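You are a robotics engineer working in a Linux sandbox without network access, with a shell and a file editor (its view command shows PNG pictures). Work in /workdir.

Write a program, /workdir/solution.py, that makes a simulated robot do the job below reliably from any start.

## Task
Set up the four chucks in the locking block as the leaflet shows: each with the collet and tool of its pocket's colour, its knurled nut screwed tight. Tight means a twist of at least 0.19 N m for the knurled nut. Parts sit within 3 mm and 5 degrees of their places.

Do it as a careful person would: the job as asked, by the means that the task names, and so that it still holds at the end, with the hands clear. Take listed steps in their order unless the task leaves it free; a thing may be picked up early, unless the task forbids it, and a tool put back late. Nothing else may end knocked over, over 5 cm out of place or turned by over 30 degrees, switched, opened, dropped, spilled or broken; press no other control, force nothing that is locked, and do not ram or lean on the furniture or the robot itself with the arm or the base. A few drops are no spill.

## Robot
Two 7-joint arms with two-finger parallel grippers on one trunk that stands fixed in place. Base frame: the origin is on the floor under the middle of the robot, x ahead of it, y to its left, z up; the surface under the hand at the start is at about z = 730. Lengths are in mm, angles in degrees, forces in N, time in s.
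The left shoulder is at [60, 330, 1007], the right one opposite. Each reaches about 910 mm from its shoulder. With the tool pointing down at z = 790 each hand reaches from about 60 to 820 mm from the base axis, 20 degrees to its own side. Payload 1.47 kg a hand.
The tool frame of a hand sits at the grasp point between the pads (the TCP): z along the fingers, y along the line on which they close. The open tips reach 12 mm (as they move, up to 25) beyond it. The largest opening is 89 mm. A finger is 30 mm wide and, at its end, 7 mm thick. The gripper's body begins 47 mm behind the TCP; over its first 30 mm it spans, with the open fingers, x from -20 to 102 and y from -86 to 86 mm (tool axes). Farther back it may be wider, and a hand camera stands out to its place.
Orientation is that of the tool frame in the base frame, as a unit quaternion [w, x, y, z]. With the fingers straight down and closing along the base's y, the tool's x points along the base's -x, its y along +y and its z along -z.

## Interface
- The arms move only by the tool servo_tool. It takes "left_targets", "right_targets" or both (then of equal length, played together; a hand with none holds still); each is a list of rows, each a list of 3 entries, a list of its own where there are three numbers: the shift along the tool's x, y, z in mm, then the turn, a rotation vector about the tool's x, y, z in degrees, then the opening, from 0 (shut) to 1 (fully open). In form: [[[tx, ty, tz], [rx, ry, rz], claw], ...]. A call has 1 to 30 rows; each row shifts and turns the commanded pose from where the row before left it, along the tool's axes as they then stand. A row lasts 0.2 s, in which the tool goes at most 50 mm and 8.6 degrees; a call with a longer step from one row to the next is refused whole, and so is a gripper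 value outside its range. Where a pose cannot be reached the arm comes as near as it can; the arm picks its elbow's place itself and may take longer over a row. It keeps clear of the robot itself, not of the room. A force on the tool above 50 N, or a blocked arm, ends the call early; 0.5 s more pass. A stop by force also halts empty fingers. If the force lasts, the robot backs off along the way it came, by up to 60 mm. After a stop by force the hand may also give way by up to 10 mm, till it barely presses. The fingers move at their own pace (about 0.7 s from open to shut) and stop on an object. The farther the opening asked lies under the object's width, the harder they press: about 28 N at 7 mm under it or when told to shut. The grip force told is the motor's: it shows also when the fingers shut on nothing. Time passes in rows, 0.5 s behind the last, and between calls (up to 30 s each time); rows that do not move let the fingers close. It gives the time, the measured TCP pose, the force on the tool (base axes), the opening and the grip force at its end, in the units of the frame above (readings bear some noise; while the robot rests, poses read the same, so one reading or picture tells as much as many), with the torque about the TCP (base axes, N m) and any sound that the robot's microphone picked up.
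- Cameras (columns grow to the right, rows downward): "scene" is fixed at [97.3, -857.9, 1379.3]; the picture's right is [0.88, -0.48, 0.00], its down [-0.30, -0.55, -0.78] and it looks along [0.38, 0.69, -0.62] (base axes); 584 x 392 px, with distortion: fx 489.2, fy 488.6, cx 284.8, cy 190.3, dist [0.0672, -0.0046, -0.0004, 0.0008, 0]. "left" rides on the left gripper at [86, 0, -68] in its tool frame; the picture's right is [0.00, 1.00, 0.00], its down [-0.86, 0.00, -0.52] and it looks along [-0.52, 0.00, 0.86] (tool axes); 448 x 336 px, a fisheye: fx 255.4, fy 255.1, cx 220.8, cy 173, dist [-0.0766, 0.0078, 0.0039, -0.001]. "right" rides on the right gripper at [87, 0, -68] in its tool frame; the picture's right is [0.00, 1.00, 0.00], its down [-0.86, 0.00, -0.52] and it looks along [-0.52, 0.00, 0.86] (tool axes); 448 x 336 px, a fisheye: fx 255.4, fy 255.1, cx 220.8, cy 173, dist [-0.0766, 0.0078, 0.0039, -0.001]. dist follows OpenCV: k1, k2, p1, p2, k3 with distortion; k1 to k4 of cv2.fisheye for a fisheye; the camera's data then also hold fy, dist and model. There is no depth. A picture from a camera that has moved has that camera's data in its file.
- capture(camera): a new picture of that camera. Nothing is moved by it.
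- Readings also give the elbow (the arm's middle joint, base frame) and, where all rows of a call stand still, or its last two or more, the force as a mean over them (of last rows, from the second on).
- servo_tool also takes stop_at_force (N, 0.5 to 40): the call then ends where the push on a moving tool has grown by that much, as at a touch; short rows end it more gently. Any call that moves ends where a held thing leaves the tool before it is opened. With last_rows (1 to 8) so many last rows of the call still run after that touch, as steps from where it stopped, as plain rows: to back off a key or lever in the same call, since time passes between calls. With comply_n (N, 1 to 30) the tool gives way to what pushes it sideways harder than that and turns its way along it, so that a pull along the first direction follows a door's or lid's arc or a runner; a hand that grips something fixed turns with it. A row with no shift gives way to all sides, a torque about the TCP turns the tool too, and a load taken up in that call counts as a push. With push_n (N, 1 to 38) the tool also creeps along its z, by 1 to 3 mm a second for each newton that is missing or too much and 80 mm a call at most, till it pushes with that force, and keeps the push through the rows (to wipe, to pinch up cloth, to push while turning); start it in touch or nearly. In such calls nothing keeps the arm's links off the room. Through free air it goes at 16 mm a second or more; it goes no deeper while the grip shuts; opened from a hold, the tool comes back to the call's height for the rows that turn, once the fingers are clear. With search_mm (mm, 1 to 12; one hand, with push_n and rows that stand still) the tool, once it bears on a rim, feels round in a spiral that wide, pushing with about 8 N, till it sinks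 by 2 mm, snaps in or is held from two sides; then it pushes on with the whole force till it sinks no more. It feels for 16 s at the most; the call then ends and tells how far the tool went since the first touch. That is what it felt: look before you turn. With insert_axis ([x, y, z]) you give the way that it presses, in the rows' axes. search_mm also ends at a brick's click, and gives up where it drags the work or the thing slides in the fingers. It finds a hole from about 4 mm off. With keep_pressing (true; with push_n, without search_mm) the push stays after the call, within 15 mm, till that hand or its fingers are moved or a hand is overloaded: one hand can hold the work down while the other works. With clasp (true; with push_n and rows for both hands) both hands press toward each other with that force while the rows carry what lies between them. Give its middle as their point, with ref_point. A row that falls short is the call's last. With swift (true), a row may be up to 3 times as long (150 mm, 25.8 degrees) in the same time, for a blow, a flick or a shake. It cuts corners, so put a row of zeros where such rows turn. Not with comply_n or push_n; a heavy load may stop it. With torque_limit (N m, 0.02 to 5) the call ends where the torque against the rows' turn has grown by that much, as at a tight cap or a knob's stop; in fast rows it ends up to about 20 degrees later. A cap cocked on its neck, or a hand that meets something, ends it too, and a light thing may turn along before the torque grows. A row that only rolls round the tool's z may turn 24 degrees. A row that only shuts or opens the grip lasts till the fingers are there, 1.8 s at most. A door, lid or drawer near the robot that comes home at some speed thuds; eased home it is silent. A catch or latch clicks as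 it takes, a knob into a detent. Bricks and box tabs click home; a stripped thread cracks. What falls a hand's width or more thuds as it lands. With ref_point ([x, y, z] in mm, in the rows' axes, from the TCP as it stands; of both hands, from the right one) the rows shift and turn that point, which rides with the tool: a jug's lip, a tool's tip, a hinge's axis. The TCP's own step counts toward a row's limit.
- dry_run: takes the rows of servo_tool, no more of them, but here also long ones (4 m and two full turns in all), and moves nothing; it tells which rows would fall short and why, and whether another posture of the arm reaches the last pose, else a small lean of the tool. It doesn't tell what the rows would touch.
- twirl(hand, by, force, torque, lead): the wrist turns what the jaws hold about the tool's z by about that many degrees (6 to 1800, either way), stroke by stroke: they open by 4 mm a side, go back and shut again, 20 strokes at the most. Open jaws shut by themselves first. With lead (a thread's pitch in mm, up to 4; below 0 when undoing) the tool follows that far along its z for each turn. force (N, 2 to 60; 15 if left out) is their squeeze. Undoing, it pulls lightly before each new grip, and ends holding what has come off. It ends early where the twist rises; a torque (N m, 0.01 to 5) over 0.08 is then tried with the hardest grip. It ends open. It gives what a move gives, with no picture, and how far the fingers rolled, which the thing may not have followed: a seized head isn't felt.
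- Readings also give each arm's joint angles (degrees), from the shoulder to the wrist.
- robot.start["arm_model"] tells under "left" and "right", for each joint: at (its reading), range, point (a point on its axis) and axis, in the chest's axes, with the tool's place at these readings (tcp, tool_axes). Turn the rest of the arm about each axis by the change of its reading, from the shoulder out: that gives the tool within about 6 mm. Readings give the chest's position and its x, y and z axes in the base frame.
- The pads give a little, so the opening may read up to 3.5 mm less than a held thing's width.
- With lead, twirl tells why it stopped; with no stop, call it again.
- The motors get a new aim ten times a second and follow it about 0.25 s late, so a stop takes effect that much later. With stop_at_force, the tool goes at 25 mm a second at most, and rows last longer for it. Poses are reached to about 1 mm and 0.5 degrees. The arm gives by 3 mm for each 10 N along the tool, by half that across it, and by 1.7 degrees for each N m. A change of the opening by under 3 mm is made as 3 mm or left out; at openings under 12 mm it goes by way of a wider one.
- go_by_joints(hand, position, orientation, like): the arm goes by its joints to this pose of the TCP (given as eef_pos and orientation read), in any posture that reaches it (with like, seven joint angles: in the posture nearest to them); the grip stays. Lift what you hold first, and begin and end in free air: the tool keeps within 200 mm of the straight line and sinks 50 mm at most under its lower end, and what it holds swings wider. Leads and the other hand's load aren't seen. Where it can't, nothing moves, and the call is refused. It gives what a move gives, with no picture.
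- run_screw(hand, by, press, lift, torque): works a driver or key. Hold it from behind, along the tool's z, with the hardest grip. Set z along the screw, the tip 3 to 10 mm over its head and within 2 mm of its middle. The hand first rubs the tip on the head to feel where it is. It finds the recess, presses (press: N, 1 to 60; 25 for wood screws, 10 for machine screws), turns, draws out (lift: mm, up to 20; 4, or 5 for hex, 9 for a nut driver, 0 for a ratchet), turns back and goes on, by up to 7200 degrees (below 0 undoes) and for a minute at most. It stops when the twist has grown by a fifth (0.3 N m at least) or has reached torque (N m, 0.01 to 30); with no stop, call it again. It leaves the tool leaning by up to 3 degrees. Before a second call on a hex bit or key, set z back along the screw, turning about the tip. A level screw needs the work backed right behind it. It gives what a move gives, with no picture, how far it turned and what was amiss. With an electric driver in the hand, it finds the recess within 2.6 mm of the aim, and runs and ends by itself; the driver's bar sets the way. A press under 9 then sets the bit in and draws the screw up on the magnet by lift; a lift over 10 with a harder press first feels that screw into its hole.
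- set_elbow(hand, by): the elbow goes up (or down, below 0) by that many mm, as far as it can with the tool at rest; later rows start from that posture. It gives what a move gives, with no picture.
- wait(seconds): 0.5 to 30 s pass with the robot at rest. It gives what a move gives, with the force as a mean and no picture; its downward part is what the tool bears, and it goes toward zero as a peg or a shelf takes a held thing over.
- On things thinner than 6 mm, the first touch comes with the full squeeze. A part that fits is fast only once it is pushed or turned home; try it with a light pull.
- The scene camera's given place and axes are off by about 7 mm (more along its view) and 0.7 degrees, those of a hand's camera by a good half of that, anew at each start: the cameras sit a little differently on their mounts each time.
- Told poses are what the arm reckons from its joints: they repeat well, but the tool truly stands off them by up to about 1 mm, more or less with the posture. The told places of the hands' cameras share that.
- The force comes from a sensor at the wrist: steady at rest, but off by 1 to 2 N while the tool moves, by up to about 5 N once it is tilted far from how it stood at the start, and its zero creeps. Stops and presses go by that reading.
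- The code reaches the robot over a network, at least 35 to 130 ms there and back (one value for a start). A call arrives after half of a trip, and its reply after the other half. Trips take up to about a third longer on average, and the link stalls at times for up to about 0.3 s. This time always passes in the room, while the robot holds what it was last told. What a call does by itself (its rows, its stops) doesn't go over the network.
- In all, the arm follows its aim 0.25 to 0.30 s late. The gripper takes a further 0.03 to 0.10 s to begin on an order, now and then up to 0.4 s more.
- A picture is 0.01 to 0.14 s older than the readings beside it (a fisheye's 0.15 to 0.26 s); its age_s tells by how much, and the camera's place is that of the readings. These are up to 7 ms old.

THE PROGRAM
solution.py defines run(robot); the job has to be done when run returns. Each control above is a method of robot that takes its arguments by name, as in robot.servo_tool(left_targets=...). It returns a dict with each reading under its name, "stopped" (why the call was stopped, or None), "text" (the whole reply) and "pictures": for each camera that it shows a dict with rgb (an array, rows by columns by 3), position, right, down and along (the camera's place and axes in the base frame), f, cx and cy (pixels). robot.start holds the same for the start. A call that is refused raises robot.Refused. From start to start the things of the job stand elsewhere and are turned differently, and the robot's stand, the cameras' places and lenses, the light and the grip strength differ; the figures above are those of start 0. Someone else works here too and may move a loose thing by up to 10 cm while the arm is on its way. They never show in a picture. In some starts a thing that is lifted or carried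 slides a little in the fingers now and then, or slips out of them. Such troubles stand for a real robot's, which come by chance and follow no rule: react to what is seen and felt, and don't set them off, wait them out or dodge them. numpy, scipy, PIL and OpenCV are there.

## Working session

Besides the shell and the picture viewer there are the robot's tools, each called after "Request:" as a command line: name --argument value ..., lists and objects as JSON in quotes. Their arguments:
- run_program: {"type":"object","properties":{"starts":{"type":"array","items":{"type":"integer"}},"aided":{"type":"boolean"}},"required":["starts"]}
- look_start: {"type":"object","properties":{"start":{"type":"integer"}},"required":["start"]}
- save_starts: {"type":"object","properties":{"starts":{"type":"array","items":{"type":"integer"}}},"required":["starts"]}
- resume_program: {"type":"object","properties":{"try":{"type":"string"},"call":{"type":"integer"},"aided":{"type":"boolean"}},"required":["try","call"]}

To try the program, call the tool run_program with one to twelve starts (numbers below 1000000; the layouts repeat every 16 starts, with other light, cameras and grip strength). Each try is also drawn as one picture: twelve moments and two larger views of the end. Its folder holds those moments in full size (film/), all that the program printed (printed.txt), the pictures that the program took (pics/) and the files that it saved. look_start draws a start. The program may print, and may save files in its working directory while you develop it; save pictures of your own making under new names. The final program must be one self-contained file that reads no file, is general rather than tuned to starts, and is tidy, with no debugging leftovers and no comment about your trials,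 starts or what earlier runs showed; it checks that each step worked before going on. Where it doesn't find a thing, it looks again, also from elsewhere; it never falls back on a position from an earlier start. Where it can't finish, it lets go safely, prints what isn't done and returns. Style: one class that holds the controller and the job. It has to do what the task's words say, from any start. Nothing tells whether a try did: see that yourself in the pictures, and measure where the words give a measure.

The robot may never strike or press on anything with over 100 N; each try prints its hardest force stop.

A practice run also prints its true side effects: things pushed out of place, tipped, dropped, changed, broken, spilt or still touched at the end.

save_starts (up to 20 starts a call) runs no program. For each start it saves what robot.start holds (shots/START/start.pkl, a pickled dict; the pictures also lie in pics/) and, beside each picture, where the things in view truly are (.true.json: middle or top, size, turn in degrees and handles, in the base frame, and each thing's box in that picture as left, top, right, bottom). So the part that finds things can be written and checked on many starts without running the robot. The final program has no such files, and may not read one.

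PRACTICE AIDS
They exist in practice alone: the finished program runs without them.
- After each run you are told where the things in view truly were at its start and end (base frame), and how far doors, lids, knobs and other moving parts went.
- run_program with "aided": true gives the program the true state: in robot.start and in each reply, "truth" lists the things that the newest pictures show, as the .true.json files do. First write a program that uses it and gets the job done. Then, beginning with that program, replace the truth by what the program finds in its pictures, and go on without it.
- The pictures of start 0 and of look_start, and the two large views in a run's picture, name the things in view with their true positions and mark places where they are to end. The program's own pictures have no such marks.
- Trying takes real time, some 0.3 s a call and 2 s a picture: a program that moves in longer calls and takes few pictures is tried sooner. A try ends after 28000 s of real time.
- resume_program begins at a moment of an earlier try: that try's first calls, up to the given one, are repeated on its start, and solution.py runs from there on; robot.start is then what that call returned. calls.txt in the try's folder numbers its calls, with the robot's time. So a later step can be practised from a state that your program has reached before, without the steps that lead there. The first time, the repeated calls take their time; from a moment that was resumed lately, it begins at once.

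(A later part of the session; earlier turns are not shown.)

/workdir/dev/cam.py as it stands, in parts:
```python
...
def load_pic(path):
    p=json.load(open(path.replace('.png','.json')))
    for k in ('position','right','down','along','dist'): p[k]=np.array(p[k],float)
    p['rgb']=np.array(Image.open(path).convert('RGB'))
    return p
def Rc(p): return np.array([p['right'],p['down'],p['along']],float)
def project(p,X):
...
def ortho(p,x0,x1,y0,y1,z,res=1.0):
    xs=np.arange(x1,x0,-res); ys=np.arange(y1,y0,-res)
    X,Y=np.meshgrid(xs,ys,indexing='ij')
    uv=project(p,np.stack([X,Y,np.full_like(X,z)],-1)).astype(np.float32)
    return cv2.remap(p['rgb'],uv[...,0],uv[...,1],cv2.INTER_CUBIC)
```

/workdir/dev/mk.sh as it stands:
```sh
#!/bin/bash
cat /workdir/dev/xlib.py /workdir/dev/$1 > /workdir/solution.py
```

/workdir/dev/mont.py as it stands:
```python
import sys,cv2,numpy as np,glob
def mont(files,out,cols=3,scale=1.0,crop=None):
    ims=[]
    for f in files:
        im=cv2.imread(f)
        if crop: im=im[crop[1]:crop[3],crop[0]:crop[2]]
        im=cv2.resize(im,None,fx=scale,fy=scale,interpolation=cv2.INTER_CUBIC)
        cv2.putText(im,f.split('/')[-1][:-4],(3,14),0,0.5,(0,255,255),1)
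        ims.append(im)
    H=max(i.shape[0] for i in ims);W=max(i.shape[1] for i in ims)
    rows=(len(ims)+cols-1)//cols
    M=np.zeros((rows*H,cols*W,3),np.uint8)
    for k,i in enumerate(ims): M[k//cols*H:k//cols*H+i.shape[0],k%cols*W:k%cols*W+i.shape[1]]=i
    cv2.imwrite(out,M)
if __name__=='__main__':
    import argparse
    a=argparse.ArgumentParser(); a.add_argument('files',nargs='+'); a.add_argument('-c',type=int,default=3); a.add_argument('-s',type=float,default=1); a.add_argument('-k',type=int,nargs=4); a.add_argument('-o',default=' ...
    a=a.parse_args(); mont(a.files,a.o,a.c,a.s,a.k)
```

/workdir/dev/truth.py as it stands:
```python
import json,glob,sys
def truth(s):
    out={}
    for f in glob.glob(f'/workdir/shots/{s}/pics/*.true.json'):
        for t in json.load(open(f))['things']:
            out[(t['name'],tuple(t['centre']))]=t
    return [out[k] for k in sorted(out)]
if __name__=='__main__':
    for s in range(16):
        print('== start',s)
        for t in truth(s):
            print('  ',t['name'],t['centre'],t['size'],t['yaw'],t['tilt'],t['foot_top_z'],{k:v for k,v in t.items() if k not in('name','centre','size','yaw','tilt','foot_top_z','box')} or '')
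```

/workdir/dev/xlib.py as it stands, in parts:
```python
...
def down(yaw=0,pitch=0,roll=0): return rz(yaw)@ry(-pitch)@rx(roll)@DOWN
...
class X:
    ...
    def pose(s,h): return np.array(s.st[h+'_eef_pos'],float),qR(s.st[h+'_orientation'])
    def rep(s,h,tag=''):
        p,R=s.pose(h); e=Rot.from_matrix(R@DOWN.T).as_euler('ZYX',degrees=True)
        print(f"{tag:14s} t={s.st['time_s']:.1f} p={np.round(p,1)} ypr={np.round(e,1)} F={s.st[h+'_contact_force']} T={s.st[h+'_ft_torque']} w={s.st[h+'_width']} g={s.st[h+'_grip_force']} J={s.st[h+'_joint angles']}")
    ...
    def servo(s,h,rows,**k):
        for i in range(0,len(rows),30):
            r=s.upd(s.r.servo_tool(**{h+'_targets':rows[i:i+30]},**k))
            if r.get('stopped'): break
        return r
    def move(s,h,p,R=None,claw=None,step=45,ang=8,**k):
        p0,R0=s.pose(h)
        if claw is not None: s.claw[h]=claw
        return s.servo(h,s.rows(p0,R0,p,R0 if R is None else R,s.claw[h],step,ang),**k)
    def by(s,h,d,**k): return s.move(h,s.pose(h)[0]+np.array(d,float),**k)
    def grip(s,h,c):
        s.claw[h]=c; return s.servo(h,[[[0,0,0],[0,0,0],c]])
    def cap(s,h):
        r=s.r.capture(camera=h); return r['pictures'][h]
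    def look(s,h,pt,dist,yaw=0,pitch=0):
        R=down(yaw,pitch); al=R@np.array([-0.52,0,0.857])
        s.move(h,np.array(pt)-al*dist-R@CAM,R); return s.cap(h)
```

View /workdir/dev/t.png

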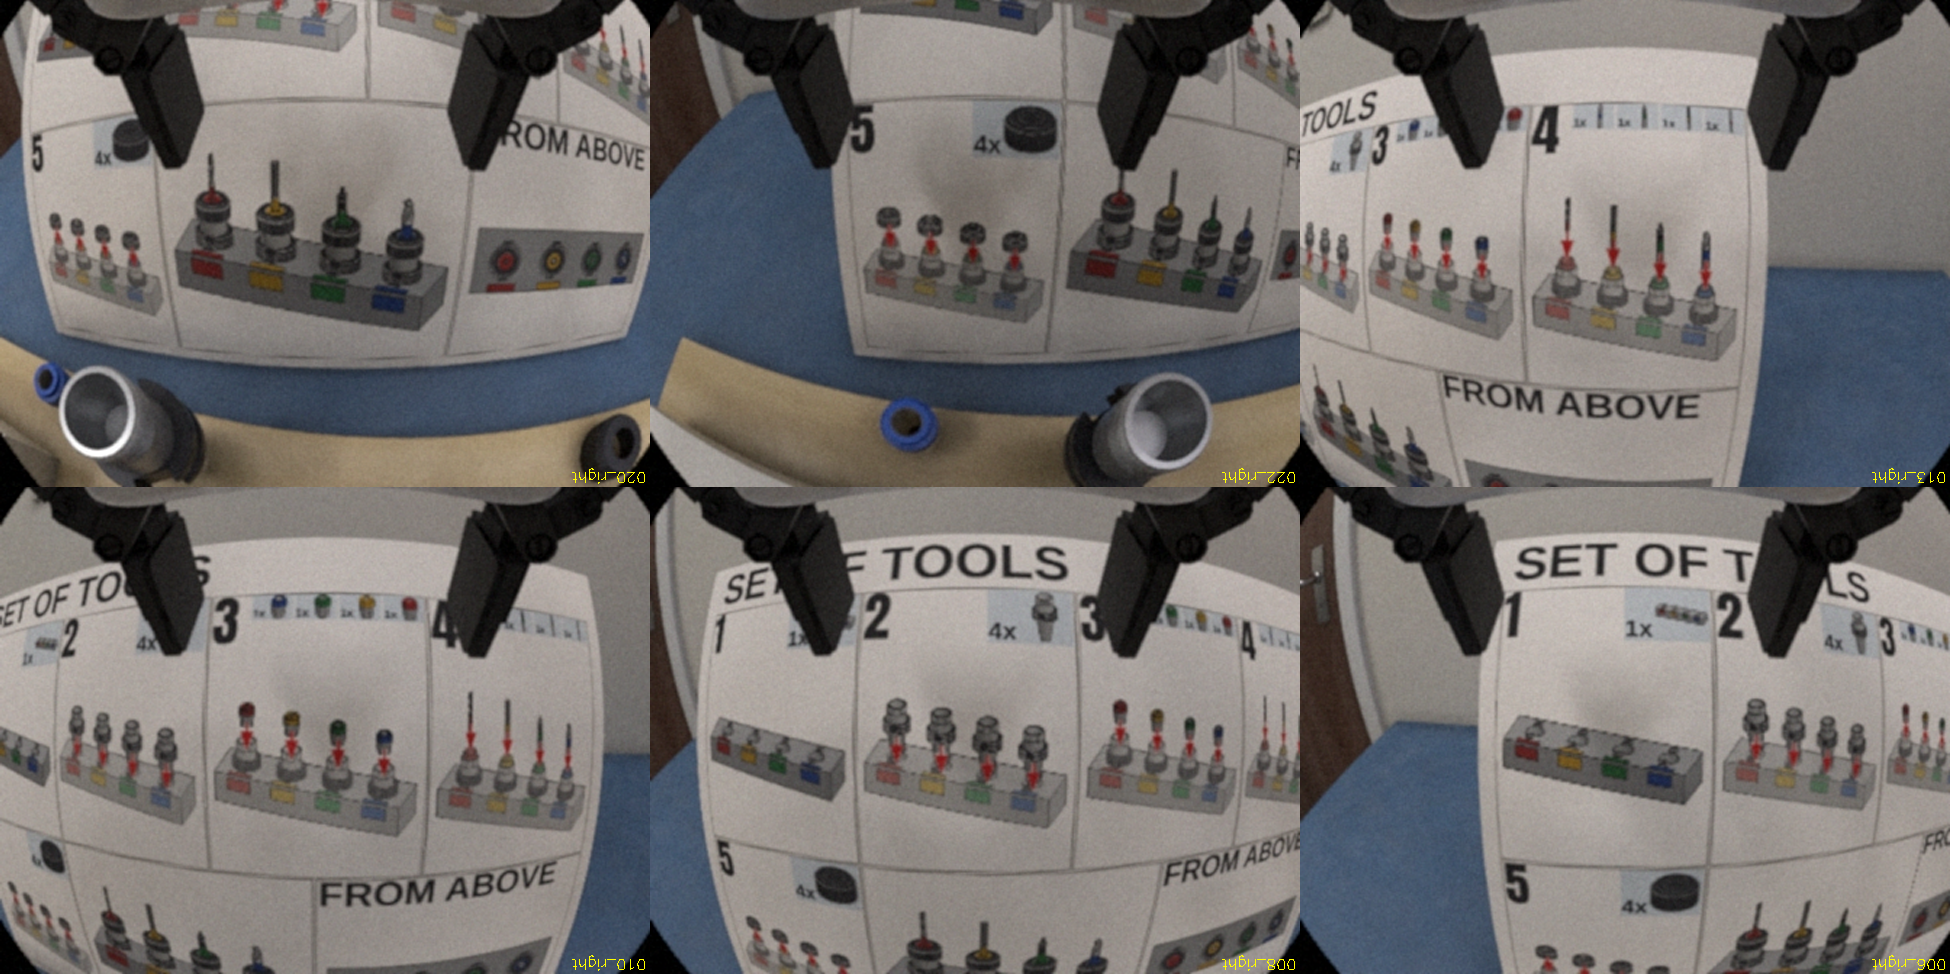

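View /workdir/dev/t2.png

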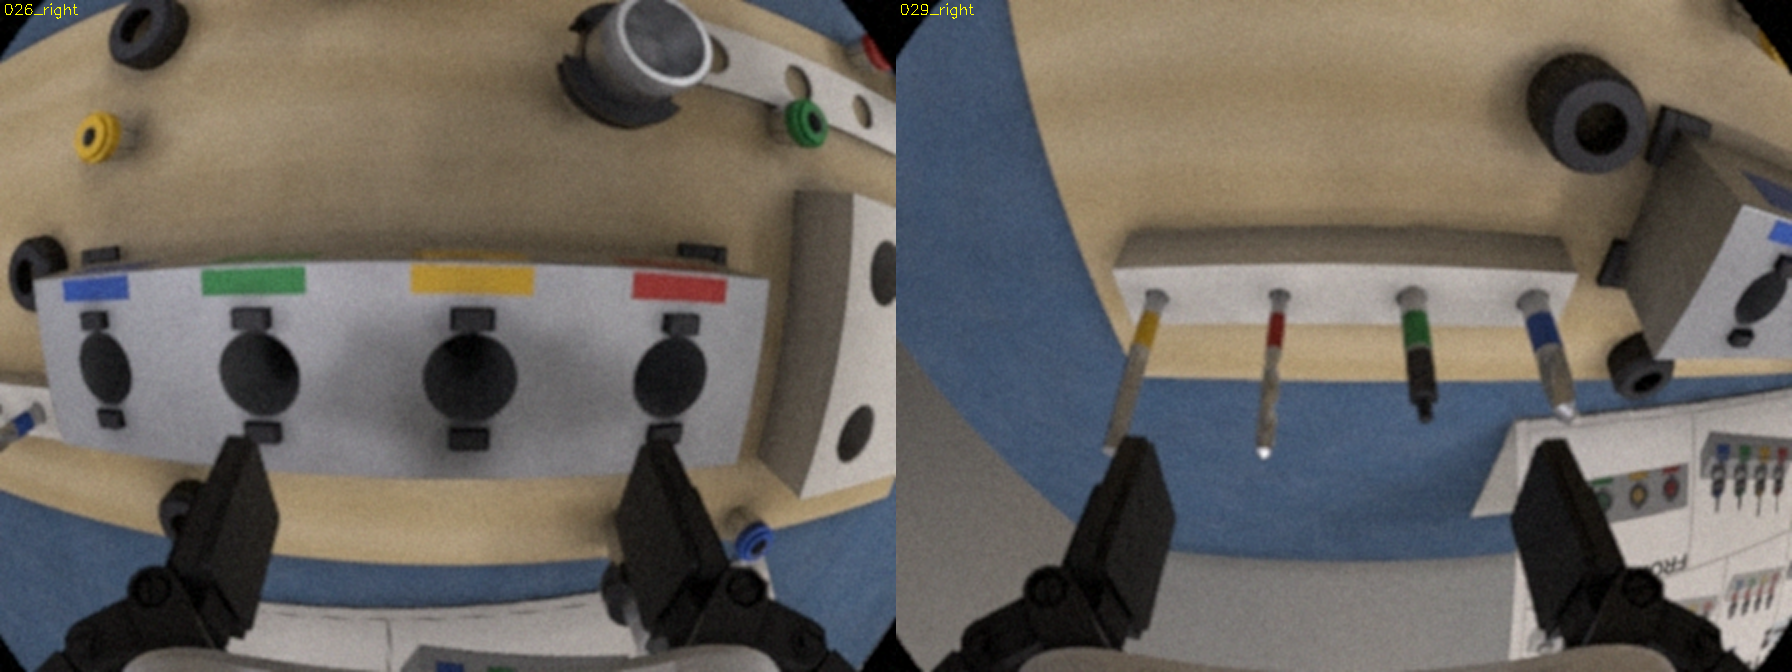

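```bash
cd /workdir
cat > dev/e2.py <<'E'
def run(robot):
    x=X(robot)
    x.move('left',[300,420,1050])
    h='right'
    for yaw in (0,-45,-90,-135,-180,45,90):
        p0,R0=x.pose(h)
        rows=[[[0,0,0],[0,0,-yaw],1]]
        print(yaw, robot.dry_run(right_targets=rows)['text'][:300])
    x.move(h,[450,-100,1000],down())
    x.look(h,[480,-40,790],200,0,-25); x.rep(h)
    print(x.last['text'].split('right_elbow')[1][:150])
    x.look(h,[480,-40,790],220,0,10); x.rep(h)
E
dev/mk.sh e2.py
```

```text
(no output)
```

Request:
run_program --starts '[0]'

```text
start 0: the program ran to its end; ended at 10 s after 13 calls; force stops 0; side effects: none; picture: runs/004_start0/film.png
truly, at the start (base frame, mm): collet chuck middle [378.0, 18.0, 788.0], turned -18.0 degrees; red collet middle [304.0, 209.0, 759.0], turned 66.0 degrees; twist drill middle [529.0, -375.0, 788.0], turned -90.0 degrees; collet chuck middle [306.0, 266.0, 788.0], turned 93.0 degrees; yellow collet middle [387.0, -202.0, 759.0], turned 56.0 degrees; reamer middle [529.0, -425.0, 789.0], turned -90.0 degrees; collet chuck middle [320.0, -81.0, 788.0], turned 142.0 degrees; green collet middle [373.0, 130.0, 759.0], turned -14.0 degrees; edge finder middle [529.0, -325.0, 781.0], turned -90.0 degrees; collet chuck middle [591.0, 55.0, 788.0], turned 125.0 degrees; blue collet middle [601.0, 140.0, 759.0], turned 23.0 degrees; spot drill middle [529.0, -275.0, 783.0], turned -90.0 degrees; knurled nut middle [330.0, -189.0, 753.0], turned 13.0 degrees; knurled nut middle [591.0, -179.0, 753.0], turned -54.0 degrees; knurled nut middle [321.0, -466.0, 753.0], turned -29.0 degrees; knurled nut middle [450.0, -269.0, 753.0], turned 124.0 degrees
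truly, at the end (base frame, mm): collet chuck middle [378.0, 18.0, 788.0], turned -18.0 degrees; red collet middle [304.0, 209.0, 759.0], turned 66.0 degrees; twist drill middle [529.0, -375.0, 788.0], turned -90.0 degrees; collet chuck middle [306.0, 266.0, 788.0], turned 93.0 degrees; yellow collet middle [387.0, -202.0, 759.0], turned 56.0 degrees; reamer middle [529.0, -425.0, 789.0], turned -90.0 degrees; collet chuck middle [320.0, -81.0, 788.0], turned 142.0 degrees; green collet middle [373.0, 130.0, 759.0], turned -14.0 degrees; edge finder middle [529.0, -325.0, 781.0], turned -90.0 degrees; collet chuck middle [591.0, 55.0, 788.0], turned 125.0 degrees; blue collet middle [601.0, 140.0, 759.0], turned 23.0 degrees; spot drill middle [529.0, -275.0, 783.0], turned -90.0 degrees; knurled nut middle [330.0, -189.0, 753.0], turned 13.0 degrees; knurled nut middle [591.0, -179.0, 753.0], turned -54.0 degrees; knurled nut middle [321.0, -466.0, 753.0], turned -29.0 degrees; knurled nut middle [450.0, -269.0, 753.0], turned 124.0 degrees
0 every row is in reach
-45 every row is in reach
-90 every row is in reach
-135 every row is in reach
-180 every row is in reach
45 every row is in reach
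90 right hand would fall short: row 1 (row 1: the arm would meet the robot's body; short by 0.0 mm and 3.0 degrees; another posture of the arm reaches the last pose)
               t=7.4 p=[507.6 -38.5 891.1] ypr=[-0.  25.2 -0.1] F=[0.2, 0.8, -1.4] T=[-0.09, 0.21, 0.06] w=88.8 g=0.0 J=[59.8, 45.0, -48.6, 77.6, 37.7, 97.1, -170.8]
: [210.9, -148.9, 1188.9]
right joints allow a turn about the tool's z of: [360.0, -10.0]
chest position: [-0.1, -0.0, 1007.0]
chest axes: [[1.0, 0.0,
               t=10.0 p=[431.2 -40.  904. ] ypr=[ -0.3 -10.2   0.3] F=[1.0, -0.7, 0.9] T=[0.05, 0.13, -0.01] w=88.8 g=0.0 J=[130.8, 12.0, -92.1, 130.6, 8.5, 42.0, -146.3]
```

```bash
cd /workdir; cat > dev/e2.py <<'E'
def run(robot):
    x=X(robot)
    x.move('left',[300,450,1050])
    for h,home in (('right',[300,-450,1050]),('left',[300,450,1050])):
        c=[480,-40,790]
        x.move(h,[450,-40,1000],down())
        for yaw,pitch,d in ((0,-25,200),(0,0,240),(-45,0,200),(-90,0,200),(-90,-25,180),(-135,-10,200),(-180,0,200),(-180,-30,180),(-180,-30,300),(-225,-15,200),(-270,-15,200)):
            x.look(h,c,d,yaw,pitch); x.rep(h,f'{yaw},{pitch}')
        x.move(h,[450,-40,1000],down(-180))
        x.move(h,home,down(-90))
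E
dev/mk.sh e2.py
```

```text
(no output)
```

Request:
run_program --starts '[0]' --aided true

```text
start 0: the program ran to its end; ended at 62 s after 51 calls; force stops 0; side effects: none; picture: runs/005_start0/film.png
truly, at the start (base frame, mm): collet chuck middle [378.0, 18.0, 788.0], turned -18.0 degrees; red collet middle [304.0, 209.0, 759.0], turned 66.0 degrees; twist drill middle [529.0, -375.0, 788.0], turned -90.0 degrees; collet chuck middle [306.0, 266.0, 788.0], turned 93.0 degrees; yellow collet middle [387.0, -202.0, 759.0], turned 56.0 degrees; reamer middle [529.0, -425.0, 789.0], turned -90.0 degrees; collet chuck middle [320.0, -81.0, 788.0], turned 142.0 degrees; green collet middle [373.0, 130.0, 759.0], turned -14.0 degrees; edge finder middle [529.0, -325.0, 781.0], turned -90.0 degrees; collet chuck middle [591.0, 55.0, 788.0], turned 125.0 degrees; blue collet middle [601.0, 140.0, 759.0], turned 23.0 degrees; spot drill middle [529.0, -275.0, 783.0], turned -90.0 degrees; knurled nut middle [330.0, -189.0, 753.0], turned 13.0 degrees; knurled nut middle [591.0, -179.0, 753.0], turned -54.0 degrees; knurled nut middle [321.0, -466.0, 753.0], turned -29.0 degrees; knurled nut middle [450.0, -269.0, 753.0], turned 124.0 degrees
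truly, at the end (base frame, mm): collet chuck middle [378.0, 18.0, 788.0], turned -18.0 degrees; red collet middle [304.0, 209.0, 759.0], turned 66.0 degrees; twist drill middle [529.0, -375.0, 788.0], turned -90.0 degrees; collet chuck middle [306.0, 266.0, 788.0], turned 93.0 degrees; yellow collet middle [387.0, -202.0, 759.0], turned 56.0 degrees; reamer middle [529.0, -425.0, 789.0], turned -90.0 degrees; collet chuck middle [320.0, -81.0, 788.0], turned 142.0 degrees; green collet middle [373.0, 130.0, 759.0], turned -14.0 degrees; edge finder middle [529.0, -325.0, 781.0], turned -90.0 degrees; collet chuck middle [591.0, 55.0, 788.0], turned 125.0 degrees; blue collet middle [601.0, 140.0, 759.0], turned 23.0 degrees; spot drill middle [529.0, -275.0, 783.0], turned -90.0 degrees; knurled nut middle [330.0, -189.0, 753.0], turned 13.0 degrees; knurled nut middle [591.0, -179.0, 753.0], turned -54.0 degrees; knurled nut middle [321.0, -466.0, 753.0], turned -29.0 degrees; knurled nut middle [450.0, -269.0, 753.0], turned 124.0 degrees
2] ypr=[180.  30.   0.] F=[-0.2, -0.5, 1.5] T=[0.04, 0.02, 0.04] w=88.8 g=0.1 J=[132.6, 56.3, -87.6, 138.2, 67.2, 34.1, 0.5]
-180,-30       t=20.6 p=[445.9 -40.3 988.7] ypr=[-179.9   30.     0. ] F=[-0.2, -0.4, 1.9] T=[0.03, 0.01, 0.03] w=88.8 g=0.0 J=[137.8, 57.7, -107.7, 131.9, 52.3, 50.5, 4.7]
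-225,-15       t=22.6 p=[472.7 -32.9 893.7] ypr=[135.   14.8   0.2] F=[-0.1, -0.2, 0.7] T=[0.02, 0.0, 0.02] w=88.8 g=0.0 J=[111.9, 62.0, -90.7, 112.9, 52.2, 70.3, 49.2]
-270,-15       t=24.7 p=[480.3 -30.6 894.1] ypr=[90.  15.  -0.1] F=[0.3, 0.1, -0.2] T=[-0.06, 0.08, 0.0] w=88.8 g=0.0 J=[100.2, 68.2, -91.2, 98.4, 53.2, 88.4, 92.5]
0,-25          t=36.4 p=[508.3 -39.5 891. ] ypr=[-0.4 25.  -0.3] F=[-0.2, 0.1, 0.8] T=[-0.02, -0.06, 0.01] w=88.8 g=0.1 J=[46.1, 46.8, -21.8, 62.8, 27.2, 95.7, -155.5]
0,0            t=38.1 p=[442.1 -40.2 928.8] ypr=[ 0.3 -0.1 -0. ] F=[0.5, 0.4, 0.3] T=[-0.06, 0.03, 0.01] w=88.8 g=0.0 J=[72.4, 15.8, -31.2, 106.1, 9.2, 60.6, -141.9]
-45,0          t=40.3 p=[467.  -28.  892.5] ypr=[-45.1  -0.    0.3] F=[0.1, 1.0, -0.2] T=[-0.13, 0.0, 0.0] w=88.8 g=0.0 J=[13.3, 20.6, 31.4, 106.4, -13.0, 56.5, -174.8]
-90,0          t=43.0 p=[475.9 -24.6 892.7] ypr=[-78.6  -0.1  -0.2] F=[0.0, 0.5, 0.1] T=[-0.07, 0.0, 0.01] w=88.8 g=0.1 J=[-16.7, 88.1, 107.7, 99.2, -84.9, 107.0, -175.0]
-90,-25        t=44.8 p=[476.9 -25.1 892. ] ypr=[-79.    1.    0.1] F=[0.3, 0.2, 0.1] T=[-0.02, 0.04, 0.0] w=88.8 g=0.1 J=[-13.1, 94.8, 113.5, 98.1, -91.7, 114.9, -175.4]
-135,-10       t=45.9 p=[476.8 -25.2 891.9] ypr=[-79.1   1.1   0. ] F=[0.3, 0.1, 0.1] T=[-0.01, 0.05, 0.0] w=88.8 g=0.1 J=[-13.1, 94.8, 113.5, 98.1, -91.7, 114.9, -175.4]
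-180,0         t=46.9 p=[476.8 -25.2 891.9] ypr=[-79.1   1.1   0. ] F=[0.1, 0.0, 0.3] T=[0.0, 0.02, 0.0] w=88.8 g=0.1 J=[-13.1, 94.8, 113.5, 98.1, -91.7, 114.9, -175.4]
-180,-30       t=47.9 p=[476.8 -25.2 891.9] ypr=[-79.1   1.1   0. ] F=[0.1, 0.1, -0.2] T=[-0.01, 0.02, 0.0] w=88.8 g=0.0 J=[-13.1, 94.8, 113.5, 98.1, -91.7, 114.9, -175.4]
-180,-30       t=48.9 p=[476.8 -25.2 891.9] ypr=[-79.1   1.1   0. ] F=[0.0, 0.1, 0.3] T=[0.0, -0.01, 0.0] w=88.8 g=0.1 J=[-13.1, 94.8, 113.5, 98.1, -91.7, 114.9, -175.4]
-225,-15       t=49.9 p=[476.8 -25.2 891.9] ypr=[-79.1   1.1   0. ] F=[0.2, -0.2, 0.0] T=[0.04, 0.03, 0.0] w=88.8 g=0.1 J=[-13.1, 94.8, 113.5, 98.1, -91.7, 114.9, -175.4]
-270,-15       t=55.1 p=[480.4 -30.4 894.4] ypr=[90.5 15.   0.1] F=[-0.9, 0.3, -0.2] T=[-0.04, -0.13, 0.03] w=88.8 g=0.0 J=[-24.2, 99.7, 112.2, 108.1, -90.4, 99.1, -7.5]
```

```bash
cd /workdir/runs/005*; cut -c1-200 printed.txt | sed 's/F=.*J=/J=/' ; ls pics/*.png | wc -l; python3 ../../dev/mont.py $(ls pics/*.png | tail -n +4) -c 6 -s 0.7
```

```text
0,-25          t=5.7 p=[507.4 -39.  891.5] ypr=[ 0.4 25.1  0.3] J=[58.4, 43.6, -46.1, 78.1, 36.2, 96.0, -170.5]
0,0            t=7.5 p=[441.3 -39.2 927.7] ypr=[-0.1  0.1 -0.1] J=[101.3, 10.5, -66.8, 118.3, 11.3, 58.2, -151.1]
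-45,0          t=9.5 p=[468.6 -27.7 893.6] ypr=[-45.1  -0.3  -0. ] J=[96.6, 26.4, -66.8, 113.7, 28.3, 58.5, -118.4]
-90,0          t=11.6 p=[479.4 -22.8 893.4] ypr=[-89.8   0.2   0. ] J=[97.8, 34.6, -71.8, 110.2, 37.2, 63.2, -79.5]
-90,-25        t=13.2 p=[479.8 -69.  871. ] ypr=[-90.   25.1   0.1] J=[89.6, 18.3, -68.2, 127.4, 56.4, 50.0, -105.6]
-135,-10       t=15.3 p=[479.3 -41.6 894.8] ypr=[-1.352e+02  1.000e+01 -1.000e-01] J=[109.5, 34.7, -83.4, 121.8, 48.5, 53.4, -44.3]
-180,0         t=17.4 p=[497.9 -39.5 893.3] ypr=[ 1.799e+02  1.000e-01 -0.000e+00] J=[97.8, 47.0, -80.7, 107.4, 49.6, 71.4, 0.9]
-180,-30       t=19.1 p=[443.  -40.3 869.2] ypr=[180.  30.   0.] J=[132.6, 56.3, -87.6, 138.2, 67.2, 34.1, 0.5]
-180,-30       t=20.6 p=[445.9 -40.3 988.7] ypr=[-179.9   30.     0. ] J=[137.8, 57.7, -107.7, 131.9, 52.3, 50.5, 4.7]
-225,-15       t=22.6 p=[472.7 -32.9 893.7] ypr=[135.   14.8   0.2] J=[111.9, 62.0, -90.7, 112.9, 52.2, 70.3, 49.2]
-270,-15       t=24.7 p=[480.3 -30.6 894.1] ypr=[90.  15.  -0.1] J=[100.2, 68.2, -91.2, 98.4, 53.2, 88.4, 92.5]
0,-25          t=36.4 p=[508.3 -39.5 891. ] ypr=[-0.4 25.  -0.3] J=[46.1, 46.8, -21.8, 62.8, 27.2, 95.7, -155.5]
0,0            t=38.1 p=[442.1 -40.2 928.8] ypr=[ 0.3 -0.1 -0. ] J=[72.4, 15.8, -31.2, 106.1, 9.2, 60.6, -141.9]
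-45,0          t=40.3 p=[467.  -28.  892.5] ypr=[-45.1  -0.    0.3] J=[13.3, 20.6, 31.4, 106.4, -13.0, 56.5, -174.8]
-90,0          t=43.0 p=[475.9 -24.6 892.7] ypr=[-78.6  -0.1  -0.2] J=[-16.7, 88.1, 107.7, 99.2, -84.9, 107.0, -175.0]
-90,-25        t=44.8 p=[476.9 -25.1 892. ] ypr=[-79.    1.    0.1] J=[-13.1, 94.8, 113.5, 98.1, -91.7, 114.9, -175.4]
-135,-10       t=45.9 p=[476.8 -25.2 891.9] ypr=[-79.1   1.1   0. ] J=[-13.1, 94.8, 113.5, 98.1, -91.7, 114.9, -175.4]
-180,0         t=46.9 p=[476.8 -25.2 891.9] ypr=[-79.1   1.1   0. ] J=[-13.1, 94.8, 113.5, 98.1, -91.7, 114.9, -175.4]
-180,-30       t=47.9 p=[476.8 -25.2 891.9] ypr=[-79.1   1.1   0. ] J=[-13.1, 94.8, 113.5, 98.1, -91.7, 114.9, -175.4]
-180,-30       t=48.9 p=[476.8 -25.2 891.9] ypr=[-79.1   1.1   0. ] J=[-13.1, 94.8, 113.5, 98.1, -91.7, 114.9, -175.4]
-225,-15       t=49.9 p=[476.8 -25.2 891.9] ypr=[-79.1   1.1   0. ] J=[-13.1, 94.8, 113.5, 98.1, -91.7, 114.9, -175.4]
-270,-15       t=55.1 p=[480.4 -30.4 894.4] ypr=[90.5 15.   0.1] J=[-24.2, 99.7, 112.2, 108.1, -90.4, 99.1, -7.5]
25
```

View /workdir/dev/t.png

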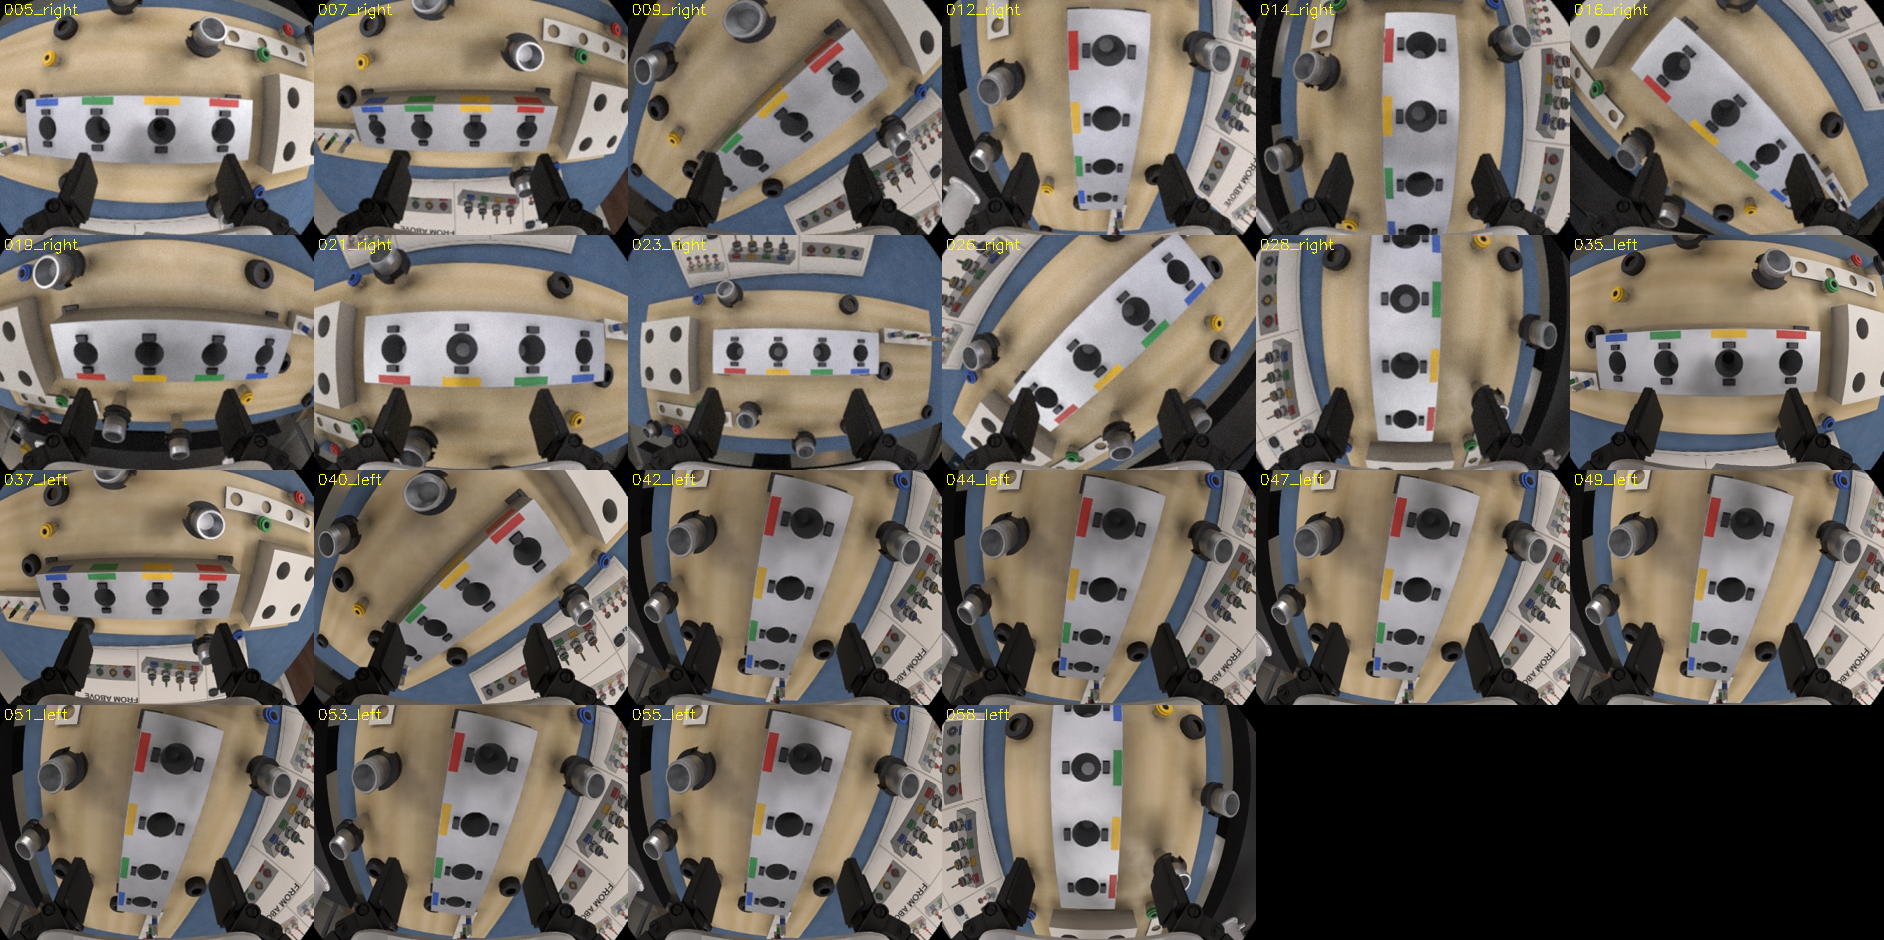

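```bash
cd /workdir/dev; cat > m1.py <<'E'
from cam import *
import glob
from scipy.optimize import least_squares
from scipy.spatial.transform import Rotation as Rot
from scipy.ndimage import map_coordinates, gaussian_filter
fs=sorted(glob.glob('../runs/005*/pics/*_right.png'))[1:]
P=[load_pic(f) for f in fs]
def corr(p,c):
    q=dict(p); R=Rc(p); q['position']=p['position']+c[:3]@R
    R2=Rot.from_rotvec(c[3:6],degrees=True).as_matrix().T@R
    q['right'],q['down'],q['along']=R2; return q
def model(m):
    x,y,z,yaw,pitch,r=m[:6]; pts=[];nrm=[]
    a=np.linspace(0,2*np.pi,24,endpoint=False); a=a[np.abs(np.sin(a))>0.6]
    for k in range(4):
        for t in a: pts.append([r*np.cos(t),(k-1.5)*pitch+r*np.sin(t),0]); nrm.append([np.cos(t),np.sin(t),0])
    R=Rot.from_euler('z',yaw,degrees=True).as_matrix()
    return np.array(pts)@R.T+[x,y,z],np.array(nrm)@R.T
v=np.array([480,-55,790,0,82,16,0,0,0,0,0,0.])
ims=[ortho(P[i],420,560,-260,160,790,0.5) for i in (0,7,8)]
cv2.imwrite('t.png',np.vstack(ims)[:,:,::-1])
E
python3 m1.py
```

```text
(no output)
```

View /workdir/dev/t.png

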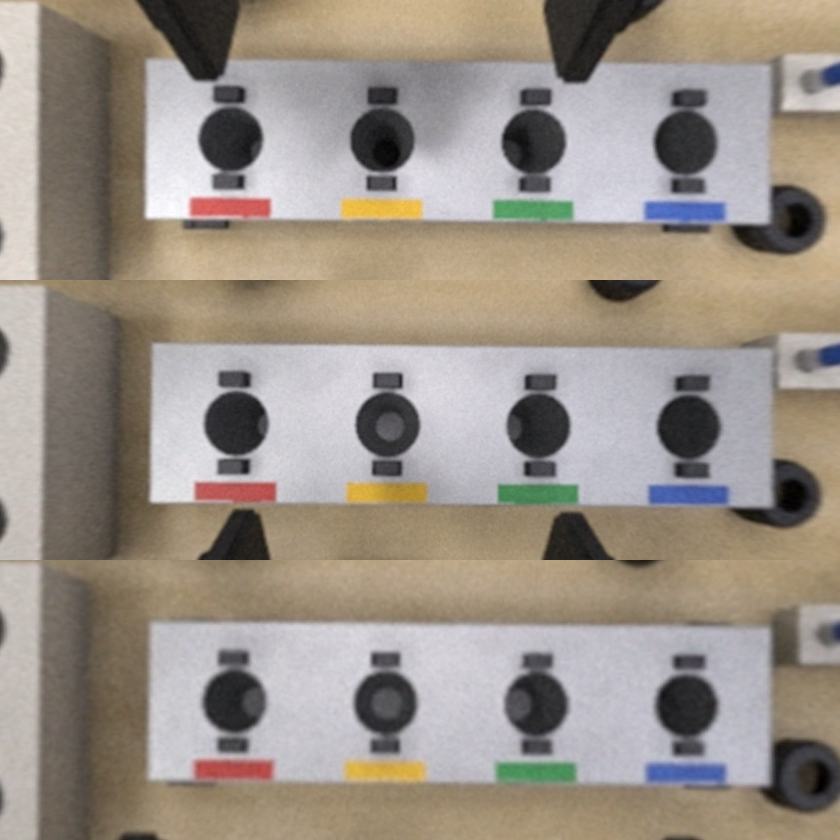

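```bash
cd /workdir/dev; cat > fit.py <<'E'
from cam import *
import glob
from scipy.optimize import least_squares
from scipy.spatial.transform import Rotation as Rot
from scipy.ndimage import map_coordinates, gaussian_filter
def corr(p,c):
    q=dict(p); R=Rc(p); q['position']=p['position']+c[:3]@R
    R2=Rot.from_rotvec(c[3:6],degrees=True).as_matrix().T@R
    q['right'],q['down'],q['along']=R2; return q
def edges(p,X,T,reach):
    uv=project(p,X); t=project(p,X+0.1*T)-uv; t/=np.linalg.norm(t,axis=1,keepdims=True); n=np.stack([-t[:,1],t[:,0]],1)
    if 'sm' not in p: p['sm']=cv2.GaussianBlur(p['rgb'].astype(np.float32),(0,0),0.8)
    s=np.arange(-reach-1,reach+1.01,0.5)
    g=(uv[:,None]+s[None,:,None]*n[:,None]).astype(np.float32)
    prof=cv2.remap(p['sm'],g[...,0],g[...,1],cv2.INTER_CUBIC,borderMode=cv2.BORDER_REPLICATE)
    d=np.linalg.norm(prof[:,2:]-prof[:,:-2],axis=2); s=s[1:-1]
    k=np.clip(d[:,1:-1].argmax(1)+1,1,len(s)-2); i=np.arange(len(k))
    a,b,c=d[i,k-1],d[i,k],d[i,k+1]; off=s[k]+0.25*np.clip((a-c)/np.minimum(a-2*b+c,-1e-6),-2,2)
    ok=(b>=a)&(b>=c)&(b>8)&(uv[:,0]>4)&(uv[:,0]<443)&(uv[:,1]>4)&(uv[:,1]<331)
    return uv+off[:,None]*n,n,ok
def circ(c,r,n=24):
    a=np.linspace(0,2*np.pi,n,endpoint=False); return np.stack([r*np.cos(a),r*np.sin(a),0*a],1)+c,np.stack([-np.sin(a),np.cos(a),0*a],1)
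def seg(a,b,n):
    a=np.array(a,float);b=np.array(b,float); t=(np.arange(n)+.5)/n; return a+t[:,None]*(b-a),np.tile((b-a)/np.linalg.norm(b-a),(n,1))
def draw(p,X,f=2,col=(0,255,0),im=None):
    if im is None: im=cv2.resize(p['rgb'],None,fx=f,fy=f,interpolation=cv2.INTER_CUBIC)
    for u in project(p,X): cv2.circle(im,tuple(np.round(((u+.5)*f-.5)*16).astype(int)),10,col,-1,cv2.LINE_AA,4)
    return im
E
cat > m1.py <<'E'
from fit import *
def model(m):
    x,y,z,yaw,pitch,r,hl,xb,xf,l0,lw=m; L=[]
    for k in range(4):
        yy=(k-1.5)*pitch
        X,T=circ([0,yy,0],r); ok=np.abs(X[:,0])<0.8*r; L.append((X[ok],T[ok]))
        L+= [seg([l0,yy-17,0],[l0,yy+17,0],6),seg([l0-2,yy-lw,0],[l0-7,yy-lw,0],2),seg([l0-2,yy+lw,0],[l0-7,yy+lw,0],2)]
    L+=[seg([xb,-150,0],[xb,150,0],30),seg([-35,hl,0],[35,hl,0],8),seg([-35,-hl,0],[35,-hl,0],8),seg([xf,-15,0],[xf,15,0],5),seg([xf,60,0],[xf,90,0],5),seg([xf,-60,0],[xf,-90,0],5)]
    X=np.vstack([l[0] for l in L]);T=np.vstack([l[1] for l in L])
    R=Rot.from_euler('z',yaw,degrees=True).as_matrix()
    return X@R.T+[x,y,z],T@R.T
res={}
for hand in('right','left'):
  fs=sorted(glob.glob(f'../runs/005*/pics/*_{hand}.png'))[1:]
  P=[load_pic(f) for f in fs]
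  v=np.array([489,-70,793,0,75,15.7,155,40,-40,-30.5,20,0,0,0,0,0,0.])
  for reach in (8,6,4,3,2,2):
    X,T=model(v[:11]); E=[edges(corr(p,v[11:]),X,T,reach) for p in P]
    def f(w):
        X,T=model(w[:11]); return np.concatenate([((project(corr(p,w[11:]),X)-e[0])*e[1]).sum(1)[e[2]] for p,e in zip(P,E)]+[w[11:14]/10,w[14:]/1])
    r=least_squares(f,v,loss='cauchy',f_scale=reach/5); v=r.x
  print(hand,np.round(v,2),np.median(np.abs(r.fun)))
  res[hand]=v[11:]
  for p,e in zip(P,E):
    X,T=model(v[:11])
    def g(w): return ((project(corr(p,v[11:]),X+[w[0],w[1],w[2]])-e[0])*e[1]).sum(1)[e[2]]
    r=least_squares(g,np.zeros(3),loss='cauchy',f_scale=0.4); print('   ',np.round(r.x,2),np.round(np.median(np.abs(r.fun)),2),end='')
  print()
pickle.dump(res,open('cal0.pkl','wb'))
E
python3 m1.py
```

```text
right [ 4.8887e+02 -6.9640e+01  7.9601e+02  2.3000e-01  7.5510e+01  1.5860e+01
  1.5564e+02  3.9690e+01 -3.9670e+01 -2.9480e+01  2.0000e+01 -2.6600e+00
 -7.3000e-01 -5.8600e+00 -4.0000e-02  3.8000e-01 -6.4000e-01] 0.2901960038951655
    [-0.12 -0.19  0.24] 0.21    [0.62 0.12 0.17] 0.16    [-0.26  0.25  0.12] 0.19    [-0.21 -0.11 -0.08] 0.18    [ 0.5  -1.22  0.61] 0.24    [-0.09  0.69  0.15] 0.17    [ 0.05 -0.03 -0.03] 0.2    [-0.2  -0.23 -0.25] 0.19    [ 0.5   0.08 -0.38] 0.14    [ 0.17 -0.1  -0.24] 0.16    [-0.18  0.6   0.89] 0.24
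left [ 4.8832e+02 -6.9870e+01  7.9750e+02 -5.0000e-02  7.5150e+01  1.5980e+01
  1.5483e+02  3.9070e+01 -3.9460e+01 -2.9220e+01  1.9990e+01  3.2900e+00
 -1.3700e+00 -7.8800e+00 -7.2000e-01  1.0000e-01 -8.0000e-02] 0.17359813353765616
    [-0.11  1.12 -0.9 ] 0.23    [-0.12 -0.11 -0.02] 0.18    [-0.26  0.27 -0.24] 0.18    [ 0.11 -0.02  0.04] 0.13    [-0.16 -0.08  0.01] 0.12    [ 0.02 -0.04 -0.03] 0.13    [ 0.02 -0.04 -0.04] 0.13    [ 0.03 -0.05 -0.03] 0.13    [ 0.03 -0.05 -0.01] 0.13    [ 0.02 -0.03 -0.01] 0.13    [ 0.11 -0.09  0.59] 0.13
```

```bash
cd /workdir; cat >> dev/xlib.py <<'E'
    def still(s,h,n=2): return s.servo(h,[[[0,0,0],[0,0,0],s.claw[h]]]*n)
    def tr(s,name,near,cam=None):
        if cam: r=s.r.capture(camera=cam); s.st.update(r)
        T=s.st['truth']; T=T['things'] if isinstance(T,dict) else T
        c=[t for t in T if name in t['name']]
        if not c: print('not seen',name); return
        t=min(c,key=lambda t:np.linalg.norm(np.array(t['centre'][:2])-near[:2])); print('   truth',t['name'],t['centre'],t['yaw'],t['tilt'],t['foot_top_z']); return t
E
sed -i 's/s.move(h,np.array(pt)-al\*dist-R@CAM,R); return/s.move(h,np.array(pt)-al*dist-R@CAM,R); s.still(h,1); return/; s/e=Rot.from_matrix(R@DOWN.T).as_euler(.ZYX.,degrees=True)/e=Rot.from_matrix(R@DOWN.T).as_euler("ZYX",degrees=True); np.set_printoptions(suppress=True)/; s/ J={s.st\[h+._joint angles.\]}//' dev/xlib.py
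cat > dev/e3.py <<'E'
def run(robot):
    x=X(robot); h='left'
    x.move('right',[350,-250,1050],down(0))
    x.move(h,[378,18,1000],down(90)); x.rep(h)
    for i in range(3): x.still(h,1); x.rep(h,'still')
    for i in range(4): x.servo(h,[[[0.5,0,0],[0,0,0],1]]); x.rep(h,'+0.5y')
    x.move(h,[378,18,900],down(162),claw=0.6); x.move(h,[378,18,900],down(162));x.rep(h)
    x.cap(h)
    x.move(h,[378,18,841],down(162),step=20); x.rep(h)
    x.cap(h)
    x.grip(h,0); x.rep(h,'grip'); x.cap(h)
    x.by(h,[0,0,150],step=25); x.rep(h,'lift'); x.cap(h); x.tr('chuck',[378,18])
    x.move(h,[590,60,1030],down(180)); x.still(h); x.rep(h,'show')
    x.move('right',[380,-100,1050],down(15,40))
    x.look('right',[590,60,980],170,15,59); x.rep('right'); x.tr('chuck',[590,60])
    x.move(h,[590,60,1030],down(105)); x.still(h); x.cap('right'); x.rep(h,'show');x.tr('chuck',[590,60])
    x.move('right',[350,-250,1050],down(0))
    x.move(h,[489,43,950],down(180)); x.move(h,[489,43,900],down(180)); x.rep(h)
    x.move(h,[489,43,830],down(180),stop_at_force=10); x.rep(h,'in'); print(x.last['text'][:200])
    x.cap(h); x.tr('chuck',[489,43])
    x.grip(h,0.6); x.rep(h,'open'); x.by(h,[0,0,60]); x.cap(h); x.tr('chuck',[489,43])
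    # collet red
    x.move(h,[400,150,950],down(180),claw=0.5); x.move(h,[304,209,900],down(270)); x.move(h,[304,209,790],down(270),step=30); x.rep(h)
    x.grip(h,0); x.rep(h,'grip'); x.cap(h)
    x.by(h,[0,0,170],step=25); x.rep(h,'lift'); x.cap(h); x.tr('red',[304,209])
    x.move(h,[590,60,1030],down(195)); x.still(h); x.rep(h,'show')
    x.move('right',[380,-100,1050],down(15,40))
    x.look('right',[590,60,995],160,15,59); x.rep('right'); x.tr('red',[590,60])
    x.move(h,[590,60,1030],down(105)); x.still(h); x.cap('right'); x.rep(h,'show');x.tr('red',[590,60])
    x.move('right',[350,-250,1050],down(0))
    x.move(h,[489,43,950],down(180)); x.move(h,[489,43,895],down(180)); x.rep(h)
    x.move(h,[489,43,840],down(180),stop_at_force=6); x.rep(h,'in')
    x.cap(h); x.tr('red',[489,43])
    x.grip(h,0.6); x.rep(h,'open'); x.by(h,[0,0,60]); x.cap(h); x.tr('red',[489,43])
    x.move(h,[350,300,1050],down(180))
E
dev/mk.sh e3.py
```

```text
(no output)
```

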